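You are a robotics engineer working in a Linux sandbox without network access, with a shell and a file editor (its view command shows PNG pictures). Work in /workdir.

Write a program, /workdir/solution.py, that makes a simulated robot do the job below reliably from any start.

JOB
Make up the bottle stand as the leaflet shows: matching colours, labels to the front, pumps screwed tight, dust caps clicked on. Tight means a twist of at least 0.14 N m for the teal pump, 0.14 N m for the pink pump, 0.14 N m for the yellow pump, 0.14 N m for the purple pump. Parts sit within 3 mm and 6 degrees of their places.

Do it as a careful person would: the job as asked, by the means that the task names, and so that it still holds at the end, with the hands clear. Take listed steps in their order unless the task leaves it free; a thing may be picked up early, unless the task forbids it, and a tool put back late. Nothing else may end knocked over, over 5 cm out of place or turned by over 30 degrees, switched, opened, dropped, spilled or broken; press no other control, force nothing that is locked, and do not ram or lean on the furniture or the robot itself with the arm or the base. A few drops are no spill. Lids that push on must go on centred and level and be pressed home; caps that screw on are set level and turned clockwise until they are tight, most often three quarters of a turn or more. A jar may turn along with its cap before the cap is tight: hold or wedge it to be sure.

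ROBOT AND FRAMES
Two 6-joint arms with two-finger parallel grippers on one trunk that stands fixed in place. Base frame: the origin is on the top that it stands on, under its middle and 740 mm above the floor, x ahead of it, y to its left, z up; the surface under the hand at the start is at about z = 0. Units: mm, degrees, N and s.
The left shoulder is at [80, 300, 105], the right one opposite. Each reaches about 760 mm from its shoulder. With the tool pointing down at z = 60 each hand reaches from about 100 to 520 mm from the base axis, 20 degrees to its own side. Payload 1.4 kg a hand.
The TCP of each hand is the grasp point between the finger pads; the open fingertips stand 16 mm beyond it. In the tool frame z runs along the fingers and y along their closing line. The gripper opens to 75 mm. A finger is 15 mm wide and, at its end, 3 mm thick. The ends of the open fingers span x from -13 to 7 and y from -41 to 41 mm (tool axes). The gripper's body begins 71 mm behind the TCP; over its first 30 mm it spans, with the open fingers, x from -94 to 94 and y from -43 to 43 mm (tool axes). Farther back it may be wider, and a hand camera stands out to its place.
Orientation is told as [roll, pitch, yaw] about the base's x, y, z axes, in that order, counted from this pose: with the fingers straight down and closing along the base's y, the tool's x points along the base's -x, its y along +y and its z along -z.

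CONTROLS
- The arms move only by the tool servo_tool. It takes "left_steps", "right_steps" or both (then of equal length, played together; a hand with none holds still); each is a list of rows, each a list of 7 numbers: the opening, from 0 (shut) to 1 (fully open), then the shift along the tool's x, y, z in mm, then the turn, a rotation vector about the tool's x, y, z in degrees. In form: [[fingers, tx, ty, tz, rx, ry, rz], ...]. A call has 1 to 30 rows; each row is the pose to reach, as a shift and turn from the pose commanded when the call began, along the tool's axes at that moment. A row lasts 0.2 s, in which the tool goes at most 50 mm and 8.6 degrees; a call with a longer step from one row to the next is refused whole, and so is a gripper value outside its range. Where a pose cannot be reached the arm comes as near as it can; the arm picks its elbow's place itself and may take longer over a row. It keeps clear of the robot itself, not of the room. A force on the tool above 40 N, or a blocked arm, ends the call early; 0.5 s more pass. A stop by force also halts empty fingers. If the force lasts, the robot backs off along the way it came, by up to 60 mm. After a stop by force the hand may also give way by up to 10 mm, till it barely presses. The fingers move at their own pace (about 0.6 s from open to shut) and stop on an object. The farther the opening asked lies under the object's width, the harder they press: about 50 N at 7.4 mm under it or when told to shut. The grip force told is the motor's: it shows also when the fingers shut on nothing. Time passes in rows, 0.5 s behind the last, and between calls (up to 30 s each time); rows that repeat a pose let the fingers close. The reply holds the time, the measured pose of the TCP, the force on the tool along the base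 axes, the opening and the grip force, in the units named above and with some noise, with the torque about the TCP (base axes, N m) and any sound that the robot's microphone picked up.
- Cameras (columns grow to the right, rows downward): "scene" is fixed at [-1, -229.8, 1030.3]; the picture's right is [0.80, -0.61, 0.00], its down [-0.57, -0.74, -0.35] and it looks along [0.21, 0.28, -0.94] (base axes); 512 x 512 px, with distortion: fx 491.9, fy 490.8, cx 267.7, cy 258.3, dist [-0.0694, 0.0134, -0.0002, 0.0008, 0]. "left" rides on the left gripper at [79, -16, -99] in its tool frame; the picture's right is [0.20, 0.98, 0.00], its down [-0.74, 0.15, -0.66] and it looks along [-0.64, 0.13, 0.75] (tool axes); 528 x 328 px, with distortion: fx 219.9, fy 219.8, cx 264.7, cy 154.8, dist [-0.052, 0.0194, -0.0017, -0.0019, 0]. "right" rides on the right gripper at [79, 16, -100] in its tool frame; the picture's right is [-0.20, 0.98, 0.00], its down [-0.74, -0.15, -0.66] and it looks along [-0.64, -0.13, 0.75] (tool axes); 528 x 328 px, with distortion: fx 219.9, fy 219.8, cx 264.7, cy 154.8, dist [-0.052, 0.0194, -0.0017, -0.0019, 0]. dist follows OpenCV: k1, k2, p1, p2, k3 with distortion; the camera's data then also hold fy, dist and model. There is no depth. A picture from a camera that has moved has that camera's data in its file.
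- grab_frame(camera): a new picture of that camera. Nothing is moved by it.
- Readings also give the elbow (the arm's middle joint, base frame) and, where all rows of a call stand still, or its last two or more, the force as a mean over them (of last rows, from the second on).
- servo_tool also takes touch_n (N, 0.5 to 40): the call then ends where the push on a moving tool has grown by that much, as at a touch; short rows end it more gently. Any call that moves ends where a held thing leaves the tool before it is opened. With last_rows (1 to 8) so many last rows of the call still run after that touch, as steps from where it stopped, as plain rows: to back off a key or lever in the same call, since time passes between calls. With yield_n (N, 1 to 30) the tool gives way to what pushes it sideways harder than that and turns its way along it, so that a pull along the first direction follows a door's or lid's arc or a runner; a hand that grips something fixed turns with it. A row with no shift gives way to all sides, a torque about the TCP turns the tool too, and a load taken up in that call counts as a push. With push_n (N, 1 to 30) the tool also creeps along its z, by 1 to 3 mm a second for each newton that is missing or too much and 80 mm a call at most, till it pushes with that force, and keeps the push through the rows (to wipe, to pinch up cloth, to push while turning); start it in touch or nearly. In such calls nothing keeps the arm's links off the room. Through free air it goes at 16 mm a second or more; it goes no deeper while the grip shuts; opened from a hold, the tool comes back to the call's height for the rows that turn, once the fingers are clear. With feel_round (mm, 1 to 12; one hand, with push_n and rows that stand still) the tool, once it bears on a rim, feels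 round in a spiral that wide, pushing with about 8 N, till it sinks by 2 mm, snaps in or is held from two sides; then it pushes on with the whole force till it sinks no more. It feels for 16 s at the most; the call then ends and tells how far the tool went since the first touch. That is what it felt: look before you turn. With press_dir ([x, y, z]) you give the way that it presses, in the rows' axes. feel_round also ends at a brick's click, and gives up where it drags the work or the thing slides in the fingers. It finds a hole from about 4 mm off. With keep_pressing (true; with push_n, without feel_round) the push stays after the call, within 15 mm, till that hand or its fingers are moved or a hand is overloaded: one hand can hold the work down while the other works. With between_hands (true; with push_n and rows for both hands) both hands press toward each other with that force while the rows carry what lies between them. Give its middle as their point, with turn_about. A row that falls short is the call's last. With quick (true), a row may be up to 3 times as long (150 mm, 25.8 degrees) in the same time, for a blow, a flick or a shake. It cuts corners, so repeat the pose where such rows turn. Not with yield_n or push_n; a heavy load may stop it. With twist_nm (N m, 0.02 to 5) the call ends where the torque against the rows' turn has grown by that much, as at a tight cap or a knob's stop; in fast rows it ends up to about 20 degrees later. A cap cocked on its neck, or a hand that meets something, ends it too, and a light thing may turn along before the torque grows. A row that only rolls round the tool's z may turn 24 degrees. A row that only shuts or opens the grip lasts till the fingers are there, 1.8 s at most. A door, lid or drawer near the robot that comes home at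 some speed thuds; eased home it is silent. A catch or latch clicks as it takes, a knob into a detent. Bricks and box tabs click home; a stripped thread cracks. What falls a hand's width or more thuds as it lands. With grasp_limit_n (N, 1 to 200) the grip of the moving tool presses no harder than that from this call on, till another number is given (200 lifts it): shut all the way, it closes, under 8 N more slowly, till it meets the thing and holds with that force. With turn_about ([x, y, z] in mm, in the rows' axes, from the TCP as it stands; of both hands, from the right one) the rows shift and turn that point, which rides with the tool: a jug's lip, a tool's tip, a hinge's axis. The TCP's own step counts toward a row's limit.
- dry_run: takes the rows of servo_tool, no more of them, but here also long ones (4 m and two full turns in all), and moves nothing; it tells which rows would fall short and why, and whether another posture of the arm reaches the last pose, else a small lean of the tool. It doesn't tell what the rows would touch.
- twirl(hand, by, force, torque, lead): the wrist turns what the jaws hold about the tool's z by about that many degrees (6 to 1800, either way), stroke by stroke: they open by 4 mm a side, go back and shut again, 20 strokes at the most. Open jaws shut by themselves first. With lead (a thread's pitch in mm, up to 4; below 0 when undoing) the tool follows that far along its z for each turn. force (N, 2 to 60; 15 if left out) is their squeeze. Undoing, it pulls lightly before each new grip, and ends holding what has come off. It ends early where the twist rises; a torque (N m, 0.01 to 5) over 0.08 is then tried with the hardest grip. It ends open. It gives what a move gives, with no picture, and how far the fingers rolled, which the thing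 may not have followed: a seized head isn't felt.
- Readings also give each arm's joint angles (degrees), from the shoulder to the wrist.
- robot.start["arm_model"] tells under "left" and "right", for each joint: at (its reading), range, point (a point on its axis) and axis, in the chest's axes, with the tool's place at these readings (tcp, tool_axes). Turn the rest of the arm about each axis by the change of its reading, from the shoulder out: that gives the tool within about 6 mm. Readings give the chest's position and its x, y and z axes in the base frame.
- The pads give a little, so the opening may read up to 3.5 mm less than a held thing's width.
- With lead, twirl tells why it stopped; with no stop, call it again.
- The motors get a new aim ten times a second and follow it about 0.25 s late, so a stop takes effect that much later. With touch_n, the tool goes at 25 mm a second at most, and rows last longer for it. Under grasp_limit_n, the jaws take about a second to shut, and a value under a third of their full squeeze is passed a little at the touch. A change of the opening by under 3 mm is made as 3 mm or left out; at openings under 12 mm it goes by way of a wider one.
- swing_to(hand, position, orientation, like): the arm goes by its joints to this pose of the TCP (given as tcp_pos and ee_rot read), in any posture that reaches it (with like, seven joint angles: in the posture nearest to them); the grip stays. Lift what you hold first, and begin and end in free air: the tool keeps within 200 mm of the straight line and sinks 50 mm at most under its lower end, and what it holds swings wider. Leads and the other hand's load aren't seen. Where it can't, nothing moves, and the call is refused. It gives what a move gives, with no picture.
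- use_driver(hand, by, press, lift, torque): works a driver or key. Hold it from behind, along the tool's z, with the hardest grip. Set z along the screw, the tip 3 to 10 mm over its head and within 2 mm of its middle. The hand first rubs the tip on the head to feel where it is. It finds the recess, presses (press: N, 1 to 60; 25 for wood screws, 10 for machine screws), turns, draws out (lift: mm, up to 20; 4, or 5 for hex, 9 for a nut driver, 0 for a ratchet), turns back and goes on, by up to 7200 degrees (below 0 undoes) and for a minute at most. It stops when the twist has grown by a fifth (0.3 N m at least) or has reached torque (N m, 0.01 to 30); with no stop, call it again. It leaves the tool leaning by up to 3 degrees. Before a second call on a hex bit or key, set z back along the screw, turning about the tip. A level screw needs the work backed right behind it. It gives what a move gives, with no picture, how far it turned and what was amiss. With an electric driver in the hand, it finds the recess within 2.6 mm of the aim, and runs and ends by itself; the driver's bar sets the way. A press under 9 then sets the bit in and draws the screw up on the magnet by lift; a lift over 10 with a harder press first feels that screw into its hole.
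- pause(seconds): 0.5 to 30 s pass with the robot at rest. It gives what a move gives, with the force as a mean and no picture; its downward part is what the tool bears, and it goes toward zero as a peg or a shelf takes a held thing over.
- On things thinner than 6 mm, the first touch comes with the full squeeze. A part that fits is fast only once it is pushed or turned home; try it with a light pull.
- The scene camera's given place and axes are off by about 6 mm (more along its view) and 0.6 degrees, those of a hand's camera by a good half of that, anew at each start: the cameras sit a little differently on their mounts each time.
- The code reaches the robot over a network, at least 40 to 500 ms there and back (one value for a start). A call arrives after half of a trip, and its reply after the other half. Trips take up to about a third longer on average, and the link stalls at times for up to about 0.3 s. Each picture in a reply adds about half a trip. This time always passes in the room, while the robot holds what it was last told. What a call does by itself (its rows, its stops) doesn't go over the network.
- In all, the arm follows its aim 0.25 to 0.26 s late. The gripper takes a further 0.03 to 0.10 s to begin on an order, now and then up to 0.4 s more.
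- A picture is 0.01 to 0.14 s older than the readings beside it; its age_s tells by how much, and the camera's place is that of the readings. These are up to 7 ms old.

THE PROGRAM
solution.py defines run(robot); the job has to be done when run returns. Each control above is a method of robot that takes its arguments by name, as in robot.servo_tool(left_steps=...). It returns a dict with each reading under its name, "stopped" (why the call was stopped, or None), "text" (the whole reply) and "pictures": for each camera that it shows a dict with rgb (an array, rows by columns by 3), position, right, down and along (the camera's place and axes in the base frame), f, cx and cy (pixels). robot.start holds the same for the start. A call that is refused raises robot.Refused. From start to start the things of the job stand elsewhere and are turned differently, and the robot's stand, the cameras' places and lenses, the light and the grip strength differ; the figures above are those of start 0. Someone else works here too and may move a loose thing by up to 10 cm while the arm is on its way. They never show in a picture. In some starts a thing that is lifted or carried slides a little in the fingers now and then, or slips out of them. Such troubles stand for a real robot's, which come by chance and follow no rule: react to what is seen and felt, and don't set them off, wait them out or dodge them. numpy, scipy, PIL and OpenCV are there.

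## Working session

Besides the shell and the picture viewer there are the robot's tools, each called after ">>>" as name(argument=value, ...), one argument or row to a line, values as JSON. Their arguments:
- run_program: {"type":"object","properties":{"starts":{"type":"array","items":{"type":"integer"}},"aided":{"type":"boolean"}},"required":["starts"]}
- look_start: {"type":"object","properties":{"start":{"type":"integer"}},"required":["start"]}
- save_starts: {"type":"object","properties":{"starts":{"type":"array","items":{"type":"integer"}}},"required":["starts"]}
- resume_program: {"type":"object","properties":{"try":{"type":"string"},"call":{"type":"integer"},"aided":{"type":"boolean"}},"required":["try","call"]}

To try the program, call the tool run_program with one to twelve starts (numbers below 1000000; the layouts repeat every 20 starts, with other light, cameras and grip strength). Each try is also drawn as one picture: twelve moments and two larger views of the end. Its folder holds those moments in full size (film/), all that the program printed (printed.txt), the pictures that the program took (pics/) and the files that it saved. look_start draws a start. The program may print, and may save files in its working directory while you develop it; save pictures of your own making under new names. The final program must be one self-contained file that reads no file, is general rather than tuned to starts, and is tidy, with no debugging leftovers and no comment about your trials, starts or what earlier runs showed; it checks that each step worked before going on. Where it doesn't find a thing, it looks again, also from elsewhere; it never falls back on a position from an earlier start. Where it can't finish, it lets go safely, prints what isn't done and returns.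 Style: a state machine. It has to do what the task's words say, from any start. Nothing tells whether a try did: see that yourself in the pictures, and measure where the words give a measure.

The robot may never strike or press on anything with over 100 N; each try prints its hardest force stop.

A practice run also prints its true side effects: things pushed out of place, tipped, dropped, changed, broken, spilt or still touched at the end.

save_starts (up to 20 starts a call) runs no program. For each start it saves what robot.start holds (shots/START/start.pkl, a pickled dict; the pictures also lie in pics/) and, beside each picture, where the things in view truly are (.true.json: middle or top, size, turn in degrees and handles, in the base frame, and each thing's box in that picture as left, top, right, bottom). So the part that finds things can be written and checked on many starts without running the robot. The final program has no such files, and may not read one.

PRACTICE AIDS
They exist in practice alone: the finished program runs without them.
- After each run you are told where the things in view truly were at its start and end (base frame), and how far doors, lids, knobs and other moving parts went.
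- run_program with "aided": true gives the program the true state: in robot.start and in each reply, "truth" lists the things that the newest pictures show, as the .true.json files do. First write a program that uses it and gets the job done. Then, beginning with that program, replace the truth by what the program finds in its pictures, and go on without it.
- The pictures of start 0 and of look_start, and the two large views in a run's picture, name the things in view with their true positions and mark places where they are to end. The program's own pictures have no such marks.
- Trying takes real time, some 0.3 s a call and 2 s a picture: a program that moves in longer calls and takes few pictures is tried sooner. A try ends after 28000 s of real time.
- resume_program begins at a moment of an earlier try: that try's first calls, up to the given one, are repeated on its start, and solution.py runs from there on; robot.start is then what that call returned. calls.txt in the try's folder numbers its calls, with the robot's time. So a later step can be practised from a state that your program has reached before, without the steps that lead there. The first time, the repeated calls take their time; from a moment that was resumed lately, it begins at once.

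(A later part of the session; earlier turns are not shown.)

View /workdir/tmp/a.png

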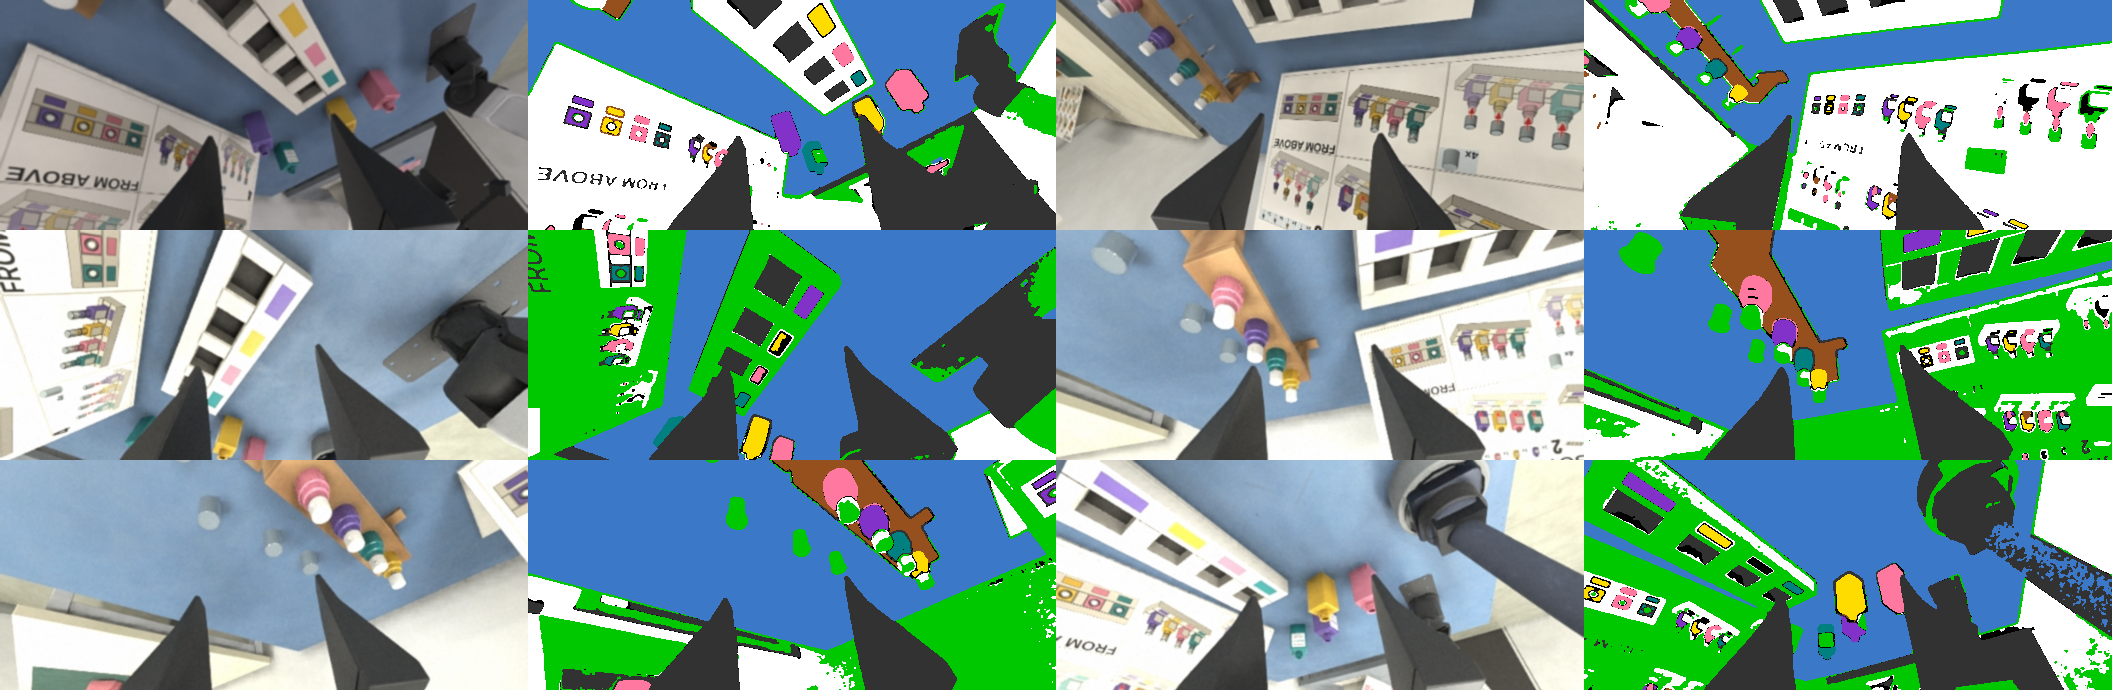

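```bash
cd /workdir; ls; wc -l src/*.py dev/*.py; cat dev/build.sh
```

```text
dev
pics
runs
shots
solution.py
src
start0
tmp
   161 src/10_geometry.py
   113 src/20_solids.py
    71 src/25_shapes.py
   205 src/30_view.py
   204 src/35_things.py
    69 src/40_calibration.py
    93 src/50_arm.py
   120 src/55_clearance.py
   179 src/60_cell.py
    63 src/65_planning.py
    69 dev/base.py
    21 dev/cal1.py
    25 dev/cal2.py
    38 dev/cal3.py
    17 dev/calib.py
    17 dev/col1.py
     7 dev/crop.py
    16 dev/e1.py
    11 dev/e10.py
     7 dev/e11.py
    35 dev/e2.py
    45 dev/e3.py
    31 dev/e4.py
     2 dev/e5.py
    16 dev/e6.py
    14 dev/e7.py
    12 dev/e8.py
    12 dev/e9.py
    33 dev/fit_finger.py
    27 dev/fit_parts.py
    43 dev/fit_stand.py
    23 dev/lib.py
    66 dev/mock.py
    15 dev/mont.py
    27 dev/pre.py
    37 dev/shapefit.py
    15 dev/sk.py
     5 dev/t1.py
    11 dev/t10.py
    14 dev/t2.py
    10 dev/t3.py
    39 dev/t4.py
     8 dev/t5.py
     9 dev/t6.py
     4 dev/t7.py
     4 dev/t8.py
    12 dev/t9.py
    17 dev/vis0.py
    83 dev/vis1.py
  2175 total
#!/bin/bash
# build.sh [experiment.py]: without an argument, the real program
cd /workdir
if [ -n "$1" ]; then cat src/[0-8]*.py dev/pre.py "$@" > solution.py; else cat src/*.py > solution.py; fi
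python -c "import ast;ast.parse(open('/workdir/solution.py').read())"
```

```bash
cd /workdir; cat src/10_geometry.py src/20_solids.py src/25_shapes.py
```

```text
import functools
import itertools
from dataclasses import dataclass, field

import cv2
import numpy as np
from scipy.optimize import least_squares
from scipy.spatial import ConvexHull
from scipy.spatial.transform import Rotation

# ---------------------------------------------------------------------------
# Poses (4 x 4 matrices, mm and degrees; most helpers also take stacks of them)
# ---------------------------------------------------------------------------

X, Y, Z = np.eye(3)


def pose(rotation=np.eye(3), position=(0, 0, 0)):
    rotation, position = np.asarray(rotation, float), np.asarray(position, float)
    result = np.zeros(np.broadcast_shapes(rotation.shape[:-2], position.shape[:-1]) + (4, 4))
    result[..., :3, :3], result[..., :3, 3], result[..., 3, 3] = rotation, position, 1
    return result


def shift(vector):
    return pose(position=vector)


def turn(axis, degrees):
    """A turn about the x, y or z axis (0, 1, 2)."""
    angle = np.radians(degrees)
    result = np.zeros(np.shape(angle) + (4, 4)) + np.eye(4)
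    a, b = (axis + 1) % 3, (axis + 2) % 3
    result[..., a, a] = result[..., b, b] = np.cos(angle)
    result[..., b, a] = np.sin(angle)
    result[..., a, b] = -np.sin(angle)
    return result


def from_vector(vector):
    """The pose for a shift followed by a rotation vector."""
    vector = np.array(vector, float)
    return pose(Rotation.from_rotvec(vector[..., 3:], degrees=True).as_matrix(), vector[..., :3])


def to_vector(frame):
    turned = Rotation.from_matrix(frame[..., :3, :3].copy()).as_rotvec(degrees=True)
    return np.concatenate([frame[..., :3, 3], turned], -1)


def inverse(frame):
    back = np.swapaxes(frame[..., :3, :3], -1, -2)
    return pose(back, -(back @ frame[..., :3, 3:])[..., 0])


def apply(frame, points):
    points = np.asarray(points, float)
    if points.ndim == 1:
        return frame[..., :3, :3] @ points + frame[..., :3, 3]
    return points @ np.swapaxes(frame[..., :3, :3], -1, -2) + frame[..., None, :3, 3]


def norm(vector):
    return np.linalg.norm(vector, axis=-1)


def unit(vector):
    return vector / (norm(vector)[..., None] + 1e-12)


def dot(a, b):
    return (a * b).sum(-1)


def wrap(degrees, period=360):
    return (degrees + period / 2) % period - period / 2


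def bearing(vector):
    return np.degrees(np.arctan2(vector[..., 1], vector[..., 0]))


def angle_between(a, b):
    return np.degrees(np.arccos(np.clip(dot(unit(a), unit(b)), -1, 1)))


def tilt_of(frame):
    return angle_between(frame[..., :3, 2], Z)


def standing(position, yaw=0.0):
    return shift(position) @ turn(2, yaw)


# ---------------------------------------------------------------------------
# Arm kinematics. Joints: base, shoulder, elbow, wrist pitch, wrist swing, roll
# ---------------------------------------------------------------------------

DOWN = pose(np.diag([-1.0, 1.0, -1.0]))
SHOULDER = np.array([20.0, 0.0, 105.0])      # from the foot of the base axis
UPPER_ARM = np.array([0.0, 0.0, 264.0])
FOREARM = np.array([-60.0, 0.0, 245.0])
WRIST_LINK = 74.1
WRIST_TO_TCP = np.array([44.0, 0.0, 166.3])
JOINT_LOW = np.array([-145.0, -88.0, 2.0, -88.0, -88.0, -118.0])
JOINT_HIGH = np.array([145.0, 118.0, 175.0, 88.0, 88.0, 118.0])
ELBOW_STRAIGHT = np.degrees(np.arctan2(-FOREARM[0], FOREARM[2]))


def tool_pose(position, yaw, lean):
    """Fingers down, heading `yaw`, their tips swung ahead by `lean` about the closing line."""
    return standing(position, yaw) @ turn(1, -np.asarray(lean, float)) @ DOWN


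def arm_frames(q):
    """Frames of the shoulder, elbow, pitch joint, wrist and tool, from the foot of the arm."""
    shoulder = turn(2, q[..., 0]) @ shift(SHOULDER) @ turn(1, q[..., 1])
    elbow = shoulder @ shift(UPPER_ARM) @ turn(1, q[..., 2])
    pitch = elbow @ shift(FOREARM) @ turn(1, q[..., 3] - 180)
    wrist = pitch @ shift(-WRIST_LINK * Z) @ turn(0, q[..., 4])
    return shoulder, elbow, pitch, wrist, wrist @ turn(2, q[..., 5]) @ DOWN @ shift(WRIST_TO_TCP)


def arm_joints(tool):
    """Joint angles for a tool pose; out of reach, the elbow comes out straight."""
    wrist = apply(tool, -WRIST_TO_TCP)
    base = bearing(wrist)
    local = turn(2, -base) @ tool @ DOWN
    pitch = np.arctan2(local[..., 0, 2], local[..., 2, 2])
    swing = -np.arcsin(np.clip(local[..., 1, 2], -1, 1))
    roll = np.arctan2(local[..., 1, 0], local[..., 1, 1])
    out = norm(wrist[..., :2]) + WRIST_LINK * np.sin(pitch) - SHOULDER[0]
    up = wrist[..., 2] + WRIST_LINK * np.cos(pitch) - SHOULDER[2]
    a, b = norm(UPPER_ARM), norm(FOREARM)
    bend = np.arccos(np.clip((out ** 2 + up ** 2 - a * a - b * b) / (2 * a * b), -1, 1))
    shoulder = np.degrees(np.arctan2(out, up) - np.arctan2(b * np.sin(bend), a + b * np.cos(bend)))
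    elbow = np.degrees(bend) + ELBOW_STRAIGHT
    return np.stack([base, shoulder, elbow, np.degrees(pitch) + 180 - shoulder - elbow,
                     np.degrees(swing), np.degrees(roll)], -1)


def joint_margin(q):
    """Degrees left to the nearest joint end or to a nearly straight elbow."""
    ends = np.minimum(q - JOINT_LOW, JOINT_HIGH - q).min(-1)
    return np.minimum(ends, (q[..., 2] - ELBOW_STRAIGHT - 12) / 2)


def gravity_torque(q):
    """Rough torque (N m) of the arm's own weight on each joint."""
    shoulder, elbow, pitch, wrist, tool = arm_frames(q)
    weights = [(14.0, apply(shoulder, UPPER_ARM / 2)), (10.0, apply(elbow, FOREARM / 2)),
               (4.5, pitch[..., :3, 3]), (4.0, wrist[..., :3, 3]),
               (7.0, apply(tool, [-40, 0, -100]))]
    torque = np.zeros(q.shape)
    for index, (frame, axis) in enumerate([(shoulder, 1), (elbow, 1), (pitch, 1), (wrist, 0)]):
        moment = sum(weight * (at - frame[..., :3, 3]) for weight, at in weights[index:]) / 1000
        torque[..., index + 1] = (moment[..., 0] * frame[..., 1, axis]
                                  - moment[..., 1] * frame[..., 0, axis])
    return torque


# ---------------------------------------------------------------------------
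# Shapes: convex solids that serve for seeing, hiding and clearance alike
# ---------------------------------------------------------------------------

TEAL, PINK, YELLOW, PURPLE, WHITE, GREY, DARK, WOOD, TABLE = range(9)
SET_COLOURS = {TEAL: "teal", PINK: "pink", YELLOW: "yellow", PURPLE: "purple"}


@dataclass
class Edges:
    """Samples along edges, each between a face and a side, rounded by `radius`."""
    points: np.ndarray
    face: np.ndarray
    side: np.ndarray
    radius: float = 0.0
    painted: bool = False       # shows wherever its face does, not only on the outline

    def seen_from(self, eye):
        """Points and outward directions of the samples that show as a border."""
        sight = unit(eye - self.points)
        face, side = dot(sight, self.face), dot(sight, self.side)
        if self.painted:
            return self.points[face > 0.15], self.side[face > 0.15]
        outward = unit(abs(side)[:, None] * self.face + abs(face)[:, None] * self.side)
        points = self.points + self.radius * (outward - self.face - self.side)
        return points[face * side < 0], outward[face * side < 0]


@dataclass
class Flanks:
    """The two sides of a cylinder about the z axis."""
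    radius: float
    heights: np.ndarray

    def seen_from(self, eye):
        spread = np.arccos(min(self.radius / (norm(eye[:2]) + 1e-9), 1.0))
        angles = np.arctan2(eye[1], eye[0]) + np.repeat([spread, -spread], len(self.heights))
        outward = np.stack([np.cos(angles), np.sin(angles), 0 * angles], 1)
        return self.radius * outward + np.tile(self.heights, 2)[:, None] * Z, outward


class Solid:
    """A convex solid of one colour, with the edges by which it is located."""

    def __init__(self, colour, corners, edges=()):
        self.colour, self.corners, self.edges = colour, np.asarray(corners, float), list(edges)
        planes = np.unique(ConvexHull(self.corners).equations.round(5), axis=0)
        self.normals, self.offsets = planes[:, :3], planes[:, 3]
        self.centre = self.corners.mean(0)
        self.radius = norm(self.corners - self.centre).max()

    def distance(self, points):
        """A lower bound of the distance to the solid, negative inside."""
        return (points @ self.normals.T + self.offsets).max(-1)

    def depth(self, eye, rays):
        """How far each ray runs before it meets the solid."""
        slope = self.normals @ rays.T
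        with np.errstate(divide="ignore", invalid="ignore"):
            run = -(self.normals @ eye + self.offsets)[:, None] / slope
        enter = np.where(slope < 0, run, -np.inf).max(0)
        leave = np.where(slope >= 0, run, np.inf).min(0)
        return np.where((enter < leave) & (enter > 0), enter, np.inf)


@dataclass(eq=False)
class Body:
    solids: list
    pose: np.ndarray


def block(colour, corners, edged=True, rounding=0.0, painted=None, spacing=4.1):
    """A six-sided solid from its corners in x, y, z order; `painted` is the face of a decal."""
    corners = np.array(corners, float)
    grid = corners.reshape(2, 2, 2, 3)
    normals = {}
    for axis, end in itertools.product(range(3), range(2)):
        face = grid.take(end, axis)
        normal = unit(np.cross(face[1, 1] - face[0, 0], face[1, 0] - face[0, 1]))
        normals[axis, end] = normal * np.sign(normal @ (face.mean((0, 1)) - corners.mean(0)))
    samples = []
    for first, second in itertools.permutations(normals, 2):
        wanted = first < second if painted is None else normals[first] @ painted > 0.9
        if wanted and first[0] != second[0]:
            ends = dict([first, second])
            start, stop = grid[tuple(ends.get(axis, slice(None)) for axis in range(3))]
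            for point in np.linspace(start, stop, int(norm(stop - start) / spacing) + 3)[1:-1]:
                samples.append([point, normals[first], normals[second]])
    edges = [Edges(*np.swapaxes(samples, 0, 1), rounding, painted is not None)] if edged else []
    return Solid(colour, corners, edges)


def box(colour, xs, ys, zs, **style):
    return block(colour, list(itertools.product(xs, ys, zs)), **style)


def ring(count):
    angles = np.arange(count) * 2 * np.pi / count
    return np.stack([np.cos(angles), np.sin(angles), 0 * angles], 1)


def rim(radius, height, face, rounding=0.0, painted=False):
    side = ring(36)
    return Edges(radius * side + height * Z, np.tile(face, (36, 1)), side, rounding, painted)


def cylinder(colour, radius, low, high, edged=True, rounding=0.0):
    corners = np.vstack([radius * ring(16) + height * Z for height in (low, high)])
    edges = [rim(radius, low, -Z, rounding), rim(radius, high, Z, rounding),
             Flanks(radius, np.linspace(low, high, int((high - low) / 2) + 3)[1:-1])]
    return Solid(colour, corners, edges if edged else [])


@functools.lru_cache(maxsize=64)
def hand_solids(opening):
    """The fingers and the palm in the tool frame."""
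    solids = [box(DARK, (-94, 14), (-50, 50), (-101, -60), edged=False)]
    for side, level in itertools.product((1, -1), range(3)):
        corners = [[xs[i], side * (opening / 2 + ys[j]), z] for i in (0, 1) for j in (0, 1)
                   for z, xs, ys in FINGER_SECTIONS[level:level + 2]]
        solids.append(block(DARK, corners, edged=level < 2, spacing=2.9))
    return solids


FINGER_SECTIONS = [(16.0, (-6.0, 5.5), (0.0, 3.2)), (-2.3, (-21.9, 3.9), (0.2, 6.15)),
                   (-40.0, (-56.5, 7.0), (2.8, 17.8)), (-62.0, (-94.0, 12.0), (3.0, 28.0))]


POCKET_PITCH, POCKET_HALF, STAND_TOP = 68.0, 21.3, 34.0


def stand_solids():
    """The stand about the middle of its pocket row; the colour tabs lie toward -x."""
    half, heights, style = POCKET_HALF, (2.0, STAND_TOP), {"rounding": 2.15}
    middles = [(1.5 - colour) * POCKET_PITCH for colour in SET_COLOURS]
    walls = np.sort([-140.8, 140.8] + [y + end for y in middles for end in (-half, half)])
    return ([box(WHITE, xs, walls[[0, -1]], heights, **style) for xs in ((-60.7, -half), (half, 45.7))]
            + [box(WHITE, (-half, half), ys, heights, **style) for ys in walls.reshape(-1, 2)]
            + [box(DARK, (-22, 22), (-130, 130), (0, 28), edged=False)]
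            + [box(colour, (-52.05, -32.05), (y - 20, y + 20), (33, 34.2), painted=Z, spacing=2.9)
               for colour, y in zip(SET_COLOURS, middles)])


BOTTLE_HEIGHT, PUMP_HEIGHT, TUBE_LENGTH, CAP_HEIGHT, HOLDER_TOP = 86.0, 47.0, 62.0, 33.2, 76.0


def bottle_solids(colour):
    """A bottle about the middle of its foot; the label faces -x."""
    mouth = cylinder(DARK, 6.1, BOTTLE_HEIGHT - 1, BOTTLE_HEIGHT + 0.1)
    mouth.edges = [rim(6.1, BOTTLE_HEIGHT, Z, painted=True)]
    return [box(colour, (-20, 20), (-20, 20), (0.3, 70.7), rounding=3.0),
            cylinder(colour, 10.2, 70.7, BOTTLE_HEIGHT, rounding=0.5), mouth,
            box(WHITE, (-20.1, -19), (-16.15, 16.15), (28.1, 65.1), painted=-X, spacing=3.3)]


def pump_solids(colour):
    """A pump about the lower end of its collar."""
    return [cylinder(colour, 13.7, 0, 17.8, rounding=0.5),
            cylinder(colour, 11.8, 17.8, 24, rounding=0.5),
            cylinder(colour, 7, 24, 28, edged=False),
            cylinder(WHITE, 8.2, 32.4, PUMP_HEIGHT, rounding=1.0)]


def cap_solids(colour):
    """A dust cap about the middle of its open end."""
    return [cylinder(colour, 13.7, 0.5, CAP_HEIGHT)]


def holder_solids():
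    """The pump holder: a board on two legs with feet."""
    solids = [box(WOOD, (-115.4, 115.4), (-25.2, 25.2), (66, HOLDER_TOP), rounding=1.0)]
    for end in (-110.3, 110.3):
        solids += [box(WOOD, (end - 5, end + 5), (-25.2, 25.2), (6, 66), rounding=1.0),
                   box(WOOD, (end - 10.6, end + 10.6), (-45, 45), (0, 6), rounding=1.0)]
    return solids


def leaflet_solids():
    """The leaflet on its easel, about the middle of its front lower edge; it leans toward +x."""
    corners = [[xs[end], y, z] for end in (0, 1) for y in (-210, 210)
               for z, xs in ((0, (0, 150)), (265, (140, 150)))]
    return [block(WHITE, corners, painted=unit(np.array([-265.0, 0, 140])), spacing=9.0)]
```

```bash
cd /workdir; cat src/30_view.py src/35_things.py
```

```text
# ---------------------------------------------------------------------------
# Pictures
# ---------------------------------------------------------------------------

TABLE_TINT = np.array([0.84, 1.0, 1.18])
EDGE_NOISE = 0.6            # pixels


def sample(image, pixels):
    """Bilinear values of an image at any array of pixels; zero outside it."""
    flat = pixels.reshape(-1, 2).astype(np.float32)
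    grid = np.zeros((len(flat) // 256 + 1, 256, 2), np.float32)
    grid.reshape(-1, 2)[:len(flat)] = flat
    values = cv2.remap(image, grid, None, cv2.INTER_LINEAR).reshape((-1,) + image.shape[2:])
    return values[:len(flat)].reshape(pixels.shape[:-1] + image.shape[2:])


def colour_maps(image):
    """One soft mask per colour, with light and colour cast judged by the blue table."""
    hue, strength, light = cv2.split(cv2.cvtColor(image[::3, ::3], cv2.COLOR_RGB2HSV))
    blue = image[::3, ::3][(hue > 195) & (hue < 240) & (strength > 0.1) & (light > 0.22)]
    table = np.median(blue, 0) if len(blue) > 200 else TABLE_TINT * 0.45
    balanced = (image * TABLE_TINT / table / TABLE_TINT[2]).astype(np.float32)
    hue, strength, light = cv2.split(cv2.cvtColor(balanced, cv2.COLOR_RGB2HSV))

    def tinted(low, high, least, darkest):
        return ((hue - low) % 360 < high - low) & (strength > least) & (light > darkest)

    masks = {
        TEAL: tinted(150, 197, 0.33, 0.15),
        PINK: tinted(322, 373, 0.2, 0.45),
        YELLOW: tinted(35, 68, 0.5, 0.4) & (hue + 60 * strength > 73),
        PURPLE: tinted(241, 300, 0.22, 0.3),
        TABLE: tinted(197, 235, 0.17, 0.35),
        WHITE: (strength < 0.3) & (light > 0.9) & ~tinted(130, 375, 0.12, 0),
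        GREY: (strength < 0.19) & (light > 0.68) & ~tinted(270, 480, 0.06, 0),
    }
    masks[WOOD] = tinted(14, 40, 0.3, 0.25) & ~masks[YELLOW]
    masks[DARK] = (light < 0.8) & ~np.any(list(masks.values()), 0)
    return {colour: cv2.GaussianBlur(mask.astype(np.uint8) * 255, (0, 0), 0.7)
            for colour, mask in masks.items()}


class View:
    """A picture with its lens, its colour maps and the believed pose of its camera."""

    def __init__(self, picture):
        axes = np.array([picture["right"], picture["down"], picture["along"]], float).T
        self.pose = pose(Rotation.from_matrix(axes).as_matrix(), picture["position"])
        self.focal = np.array([picture["f"], picture.get("fy", picture["f"])], float)
        self.centre = np.array([picture["cx"], picture["cy"]], float)
        self.lens = np.array(picture.get("dist", np.zeros(5)), float)
        self.image = cv2.GaussianBlur(np.asarray(picture["rgb"], np.float32) / 255, (0, 0), 0.7)
        self.size = np.array(self.image.shape[1::-1])
        self.colours = colour_maps(self.image)
        self.robot_parts = []

    def distort(self, points):
        k1, k2, p1, p2, k3 = self.lens
        x, y = points[..., 0], points[..., 1]
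        r2 = np.minimum(x * x + y * y, 4.0)
        gain = 1 + r2 * (k1 + r2 * (k2 + r2 * k3)) + 2 * (p1 * y + p2 * x).clip(-0.1, 0.1)
        return np.stack([x * gain + p2 * r2, y * gain + p1 * r2], -1)

    def pixels_of(self, local):
        """Pixels of points given in the camera's frame."""
        flat = local[..., :2] / np.maximum(local[..., 2:], 1.0)
        return self.distort(flat) * self.focal + self.centre

    def project(self, points):
        return self.pixels_of(apply(inverse(self.pose), points))

    def rays(self, pixels):
        flat = seen = (pixels - self.centre) / self.focal
        for _ in range(4):
            flat = flat + seen - self.distort(flat)
        return unit(flat @ self.pose[:3, :2].T + self.pose[:3, 2])

    def on_level(self, pixels, height):
        """Where the rays through these pixels meet a level plane."""
        rays, eye = self.rays(pixels), self.pose[:3, 3]
        return eye + rays * (height - eye[2]) / np.minimum(rays[..., 2:], -1e-3)

    def shows(self, pixels, border=2):
        return ((pixels >= border) & (pixels <= self.size - 1 - border)).all(-1)

    def cast(self, pixels, bodies):
        """Depth and colour of what the bodies put at these pixels, and which body it is."""
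        rays = self.rays(pixels)
        depth = np.full(len(rays), np.inf)
        colour, owner = np.full(len(rays), TABLE), np.full(len(rays), -1)
        for index, body in enumerate(bodies):
            eye = (self.pose[:3, 3] - body.pose[:3, 3]) @ body.pose[:3, :3]
            local = rays @ body.pose[:3, :3]
            for solid in body.solids:
                towards = solid.centre - eye
                reach = towards @ towards - solid.radius ** 2
                near = np.flatnonzero(local @ towards > (np.sqrt(reach) if reach > 0 else -np.inf))
                if len(near):
                    run = solid.depth(eye, local[near])
                    first = run < depth[near]
                    hit = near[first]
                    depth[hit], colour[hit], owner[hit] = run[first], solid.colour, index
        return depth, colour, owner

    def share_of(self, colours, pixels):
        """How much each row of pixels shows its row's colour."""
        result = np.zeros(pixels.shape[:-1])
        for colour in np.unique(colours):
            result[colours == colour] = sample(self.colours[colour], pixels[colours == colour]) / 255
        return result


class Outline:
    """The borders that a body should show in a view, and where the picture has them."""

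    def __init__(self, view, body, others):
        self.view = view
        eye = apply(inverse(body.pose), view.pose[:3, 3])
        parts = [(*edges.seen_from(eye), solid.colour)
                 for solid in body.solids for edges in solid.edges]
        points, outward = (np.vstack([part[k] for part in parts]) for k in (0, 1))
        colours = np.concatenate([np.full(len(part[0]), part[2]) for part in parts])
        to_camera = inverse(view.pose) @ body.pose
        local = apply(to_camera, points)
        pixels = view.pixels_of(local)
        along, across = (view.pixels_of(apply(to_camera, points + 0.1 * way)) - pixels
                         for way in (np.cross(outward, unit(eye - points)), outward))
        normals = unit(along[:, ::-1] * [1, -1])
        normals *= np.sign(dot(normals, across))[:, None]

        shown = np.flatnonzero(view.shows(pixels, 4) & (local[:, 2] > 15))
        probes = pixels[shown, None] + np.array([-1.3, 2, -3.5, 3.5])[:, None] * normals[shown, None]
        depth, colour, owner = (values.reshape(-1, 4) for values in view.cast(
            probes.reshape(-1, 2), [body, *others, *view.robot_parts]))
        nearer = depth < norm(local[shown])[:, None] - np.where(owner == 0, 14, 2)
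        shown = shown[(owner[:, 0] == 0) & (colour[:, 0] == colours[shown])
                      & (colour[:, 1] != colours[shown]) & ~nearer[:, 1]
                      & ~(nearer & (owner != 0)).any(1)]
        self.points, self.colours = points[shown], colours[shown]
        self.pixels, self.normals = pixels[shown], normals[shown]
        self.found = np.zeros(len(shown), bool)

    def snap(self, reach):
        """Move each pixel to the likeliest border within `reach` of it."""
        steps = np.arange(-reach - 2, reach + 2.1, 0.5)
        line = self.pixels[:, None] + steps[:, None] * self.normals[:, None]
        profile, share = sample(self.view.image, line), self.view.share_of(self.colours, line)
        contrast = norm(profile[:, 6:-2] - profile[:, 2:-6]) * self.view.shows(line[:, 4:-4])
        leaving = share[:, :-8] * (1 - 0.8 * share[:, 8:])
        steps, rows = steps[4:-4], np.arange(len(line))
        peak = contrast >= np.maximum(np.roll(contrast, 1, 1), np.roll(contrast, -1, 1))
        peak[:, [0, -1]] = False
        score = peak * np.sqrt(contrast) * (0.15 + leaving) * np.exp(-0.5 * (steps / reach) ** 2)
        best = score.argmax(1).clip(1, len(steps) - 2)
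        before, top, after = (contrast[rows, best + k] for k in (-1, 0, 1))
        offset = steps[best] + 0.25 * ((before - after) / (before - 2 * top + after - 1e-9)).clip(-1, 1)
        self.pixels = self.pixels + offset[:, None] * self.normals
        self.found = peak[rows, best] & (top > 0.035) & (
            (leaving[rows, best] > 0.15) | np.isin(self.colours, (GREY, WHITE, DARK)))
        self.weights = self.found * np.minimum(top / 0.12, 1)

    def misfit(self, body_pose):
        """Pixels by which the body, so placed, misses each found border."""
        pixels = self.view.pixels_of(apply(inverse(self.view.pose) @ body_pose, self.points))
        return dot(pixels - self.pixels, self.normals)


@dataclass
class Fit:
    pose: np.ndarray
    matched: int                # border samples that agree with the pose
    expected: int
    information: np.ndarray

    @property
    def support(self):
        return self.matched / (self.expected + 4)


def fit_body(body, views, others, spread, reaches=(6, 3, 2), frame=None):
    """Lay a body's outline on the pictures. `spread` tells how far its pose may be off, along
    and about the axes of `frame` (its own, if none is given)."""
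    frame = body.pose if frame is None else frame
    rest = inverse(frame) @ body.pose
    prior = np.diag(np.maximum(spread, 1e-3) ** -2.0)
    nudges = np.vstack([np.zeros(6), 1e-2 * np.eye(6)])
    change = np.zeros(6)
    for reach in reaches:
        moved = Body(body.solids, frame @ from_vector(change) @ rest)
        outlines = [Outline(view, moved, others) for view in views]
        for outline in outlines:
            outline.snap(reach)
        weights = np.concatenate([outline.weights for outline in outlines])
        for scale in np.maximum(reach * np.array([0.6, 0.35, 0.2, 0.2]), 0.4):
            poses = frame @ from_vector(change + nudges) @ rest
            misfits = np.hstack([outline.misfit(poses) for outline in outlines])
            slopes = (misfits[1:] - misfits[0]) / 1e-2
            weighted = slopes * weights / (1 + (misfits[0] / scale) ** 2) ** 1.5 / EDGE_NOISE ** 2
            information = weighted @ slopes.T
            change = change - np.linalg.solve(information + prior, weighted @ misfits[0] + prior @ change)
    matched = int(((weights > 0) & (abs(misfits[0]) < 1.0)).sum())
    return Fit(frame @ from_vector(change) @ rest, matched, len(weights), information)


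# ---------------------------------------------------------------------------
# The things of the job, and finding them
# ---------------------------------------------------------------------------

OWN = -1                    # stands for a thing's own colour


@dataclass(eq=False)
class Kind:
    """What things of one sort share. `probes` are points with the colour that they show when
    the thing is there; `rests` are the poses in which it can be at rest over the origin."""
    name: str
    probes: list
    rests: list
    fallen: list = ()
    width: float = 0.0
    tip_height: float = 0.0     # of the fingertips on it, when gripped
    height: float = 0.0
    squeeze: float = 0.0
    round: bool = False


def lying(radius, middle, rolls=(0,)):
    return [standing(radius * Z, yaw) @ turn(1, 90) @ standing(-middle * Z, roll)
            for yaw in range(0, 360, 30) for roll in rolls]


BOTTLE = Kind("bottle", [(z * Z, OWN) for z in (8, 20, 68)],
              [turn(2, yaw) for yaw in (0, 30, 60)], lying(20, 38),
              width=40.0, tip_height=42.0, height=BOTTLE_HEIGHT, squeeze=30.0)
PUMP = Kind("pump", [(4 * Z, OWN), (16 * Z, OWN), (40 * Z, WHITE)],
            [shift(HOLDER_TOP * Z)], lying(13.7, 10),
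            width=27.0, tip_height=4.0, height=PUMP_HEIGHT, squeeze=25.0, round=True)
CAP = Kind("dust cap", [(z * Z, OWN) for z in (8, 16, 28)] + [(p, TABLE) for p in 28 * ring(3)],
           [np.eye(4)], lying(13.7, 16.5),
           width=27.0, tip_height=11.0, height=CAP_HEIGHT, squeeze=15.0, round=True)
HOLDER = Kind("pump holder", [((x, y, 72), OWN) for x in (-108, -55, 0, 55, 108) for y in (-20, 20)],
              [turn(2, yaw) for yaw in range(-90, 90, 5)])
LEAFLET = Kind("leaflet", [((x, y, 0), colour) for y in range(-200, 201, 50)
                           for x, colour in ((-12, TABLE), (12, OWN))],
               [turn(2, yaw) for yaw in range(-60, 61, 3)])


@dataclass(eq=False)
class Thing(Body):
    kind: Kind = None
    colour: int = WHITE

    @property
    def name(self):
        return f"{SET_COLOURS.get(self.colour, '')} {self.kind.name}".strip()

    def at(self, where):
        return Thing(self.solids, where, self.kind, self.colour)


def agreement(thing, views, others):
    """How well the thing's colour fills its outline and no more (0 to 1), and how much of the
    thing the views take in (about 1 for each clear view from near by)."""
    overlap = evidence = 0.0
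    corners = np.vstack([solid.corners for solid in thing.solids])
    lattice = np.mgrid[-0.2:1.2:26j, -0.2:1.2:26j].reshape(2, -1).T
    for view in views:
        local = apply(inverse(view.pose) @ thing.pose, corners)
        outline = view.pixels_of(local)
        pixels = outline.min(0) + lattice * np.ptp(outline, axis=0)
        pixels = pixels[view.shows(pixels)]
        if local[:, 2].min() < 20 or not len(pixels):
            continue
        _, colour, owner = view.cast(pixels, [thing, *others, *view.robot_parts])
        seen = sample(view.colours[thing.colour], pixels) / 255
        due = (owner == 0) & (colour == thing.colour)
        weight = (owner == 0).sum() / 250 * min(1, 250 / norm(local).mean()) ** 2
        overlap += weight * seen[due].sum() / (due.sum() + seen[(owner <= 0) & ~due].sum() + 1)
        evidence += weight
    return overlap / (evidence + 0.02), evidence


class Votes:
    """Maps over the table of the colours that the views see through points at given heights."""

    CELL = 4.0
    GRID = np.moveaxis(np.mgrid[0:680:CELL, -760:760:CELL], 0, -1)

    def __init__(self, views):
        self.views, self.levels = views, {}

    def level(self, height):
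        if height not in self.levels:
            points = np.dstack([self.GRID, np.full(self.GRID.shape[:2], height)]).reshape(-1, 3)
            sums = np.zeros((TABLE + 1, len(points)), np.float32)
            for view in self.views:
                local = apply(inverse(view.pose), points)
                pixels = view.pixels_of(local)
                shown = np.flatnonzero(view.shows(pixels) & (local[:, 2] > 20))
                weight = (250 / np.clip(norm(local[shown]) * 220 / view.focal[0], 250, None)) ** 2
                for colour, mask in view.colours.items():
                    sums[colour, shown] += weight * sample(mask, pixels[shown]) / 255
            sums[DARK] *= 0.2
            total = sums.sum(0) - np.minimum(sums[WHITE], sums[GREY])
            self.levels[height] = (sums / (total + 0.3)).reshape((-1,) + self.GRID.shape[:2])
        return self.levels[height]

    def score(self, thing, rest):
        """For each cell, how well the votes suit the thing at rest there."""
        total = 0
        for point, colour in thing.kind.probes:
            point, colour = apply(rest, point), thing.colour if colour == OWN else colour
            shares = self.level(round(point[2]))
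            cells = (self.GRID + point[:2] - self.GRID[0, 0]) / self.CELL
            total += sample(shares[colour] - shares[TABLE] * (colour != TABLE), cells[..., ::-1])
        return cv2.GaussianBlur(total / len(thing.kind.probes), (0, 0), 1.2)

    def places(self, thing, rests, others, count):
        """For each of the likeliest free places, the rests moved there, the likeliest first."""
        scores = np.array([self.score(thing, rest) for rest in rests])
        best = scores.max(0)
        inside = np.dstack([self.GRID, 0 * best]) + apply(rests[0], thing.kind.probes[1][0])
        for other in others:
            local = apply(inverse(other.pose), inside)
            for solid in other.solids:
                best[solid.distance(local) < 4] = 0
        for _ in range(count):
            cell = np.unravel_index(best.argmax(), best.shape)
            if best[cell] > 0.12:
                order = np.argsort(-scores[(slice(None), *cell)])
                yield [shift([*self.GRID[cell], 0]) @ rests[index] for index in order]
                best[norm(self.GRID - self.GRID[cell]) < 25] = 0


def nearest_views(thing, views, count=6):
    """The views that show the thing's place from nearest."""
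    middle = apply(thing.pose, thing.solids[0].centre)

    def distance(view):
        pixel = view.project(middle[None])
        hidden = not view.shows(pixel)[0] or view.cast(pixel, view.robot_parts)[2][0] >= 0
        return norm(view.pose[:3, 3] - middle) + 1000 * hidden

    return sorted(views, key=distance)[:count]


def with_label_found(bottle, views, others):
    """The bottle turned by as many quarters as puts its label where the pictures have it."""
    turned = [bottle.at(bottle.pose @ turn(2, 90 * quarter)) for quarter in range(4)]
    return max(turned, key=lambda guess: round(agreement(guess, views, others)[0], 3))


def search(thing, rests, votes, others):
    """The pose in which the views show the thing best, or None."""
    best, best_score = None, 0.45
    for guesses in votes.places(thing, rests, others, 3):
        views = nearest_views(thing.at(guesses[0]), votes.views)
        for guess in guesses[:4]:
            fit = fit_body(thing.at(guess), views, others, (6, 6, 0, 0, 0, 15), (8, 5, 3, 3),
                           shift(apply(guess, thing.solids[0].centre)))
            found = thing.at(fit.pose)
            if thing.kind is BOTTLE:
                found = with_label_found(found, views, others)
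            score = fit.support + 0.3 if thing.kind is LEAFLET else agreement(found, views, others)[0]
            if score > best_score:
                best, best_score = found.pose, score
        if best_score > 0.7:
            break
    return best


def stand_guesses(view):
    """Stand poses that would explain two colour patches of the picture as two of its tabs."""
    eye, tabs = view.pose[:3, 3], []
    for colour in SET_COLOURS:
        _, _, stats, centres = cv2.connectedComponentsWithStats(np.uint8(view.colours[colour] > 127))
        largest = [index for index in np.argsort(-stats[:, 4])[1:9] if stats[index, 4] > 8]
        tabs += [(colour, point) for point in view.on_level(centres[largest], STAND_TOP)]
    for (first, a), (second, b) in itertools.combinations(tabs, 2):
        scale = (second - first) * POCKET_PITCH / (norm(a - b) + 1e-6)
        if 0.6 < scale < 1.6:
            yield (standing(eye + scale * (a - eye), bearing(a - b) - 90)
                   @ shift([42, (first - 1.5) * POCKET_PITCH, -STAND_TOP]))


def stand_likeness(view, poses):
    """For each pose, how much of the stand's pattern of tabs on white the picture shows there."""
    tabs = [((x, (1.5 - colour) * POCKET_PITCH + y, STAND_TOP), colour)
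            for colour in SET_COLOURS for x in (-47, -37) for y in (-13, 0, 13)]
    white = [((x, y * POCKET_PITCH * 0.97, STAND_TOP), WHITE) for x in (-42, 0, 34) for y in range(-2, 3)]
    table = [((x, y * POCKET_PITCH, 17), TABLE) for x in (-100, 85) for y in range(-2, 3)]
    points, colours = (np.array(column) for column in zip(*tabs, *white, *table))
    return view.share_of(colours, np.swapaxes(view.project(apply(poses, points)), 0, 1)).mean(0)


def spot_stand(view, stand, others):
    """Find the stand anywhere in one picture, whose camera pose may be well off."""
    guesses = np.array(list(stand_guesses(view)))
    if not len(guesses):
        return None
    guess = guesses[stand_likeness(view, guesses).argmax()]
    moved = [Body(other.solids, guess @ inverse(stand.pose) @ other.pose) for other in others]
    rough = fit_body(Body(stand.solids, guess), [view], moved, (20, 20, 20, 6, 6, 6), (8, 6, 4, 3))
    fit = fit_body(Body(stand.solids, rough.pose), [view], moved, (20, 20, 20, 5, 5, 5), (2, 2), view.pose)
    sound = fit.support > 0.65 and fit.matched > 150 and tilt_of(fit.pose) < 14
    return fit if sound and stand_likeness(view, fit.pose[None])[0] > 0.55 else None
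```

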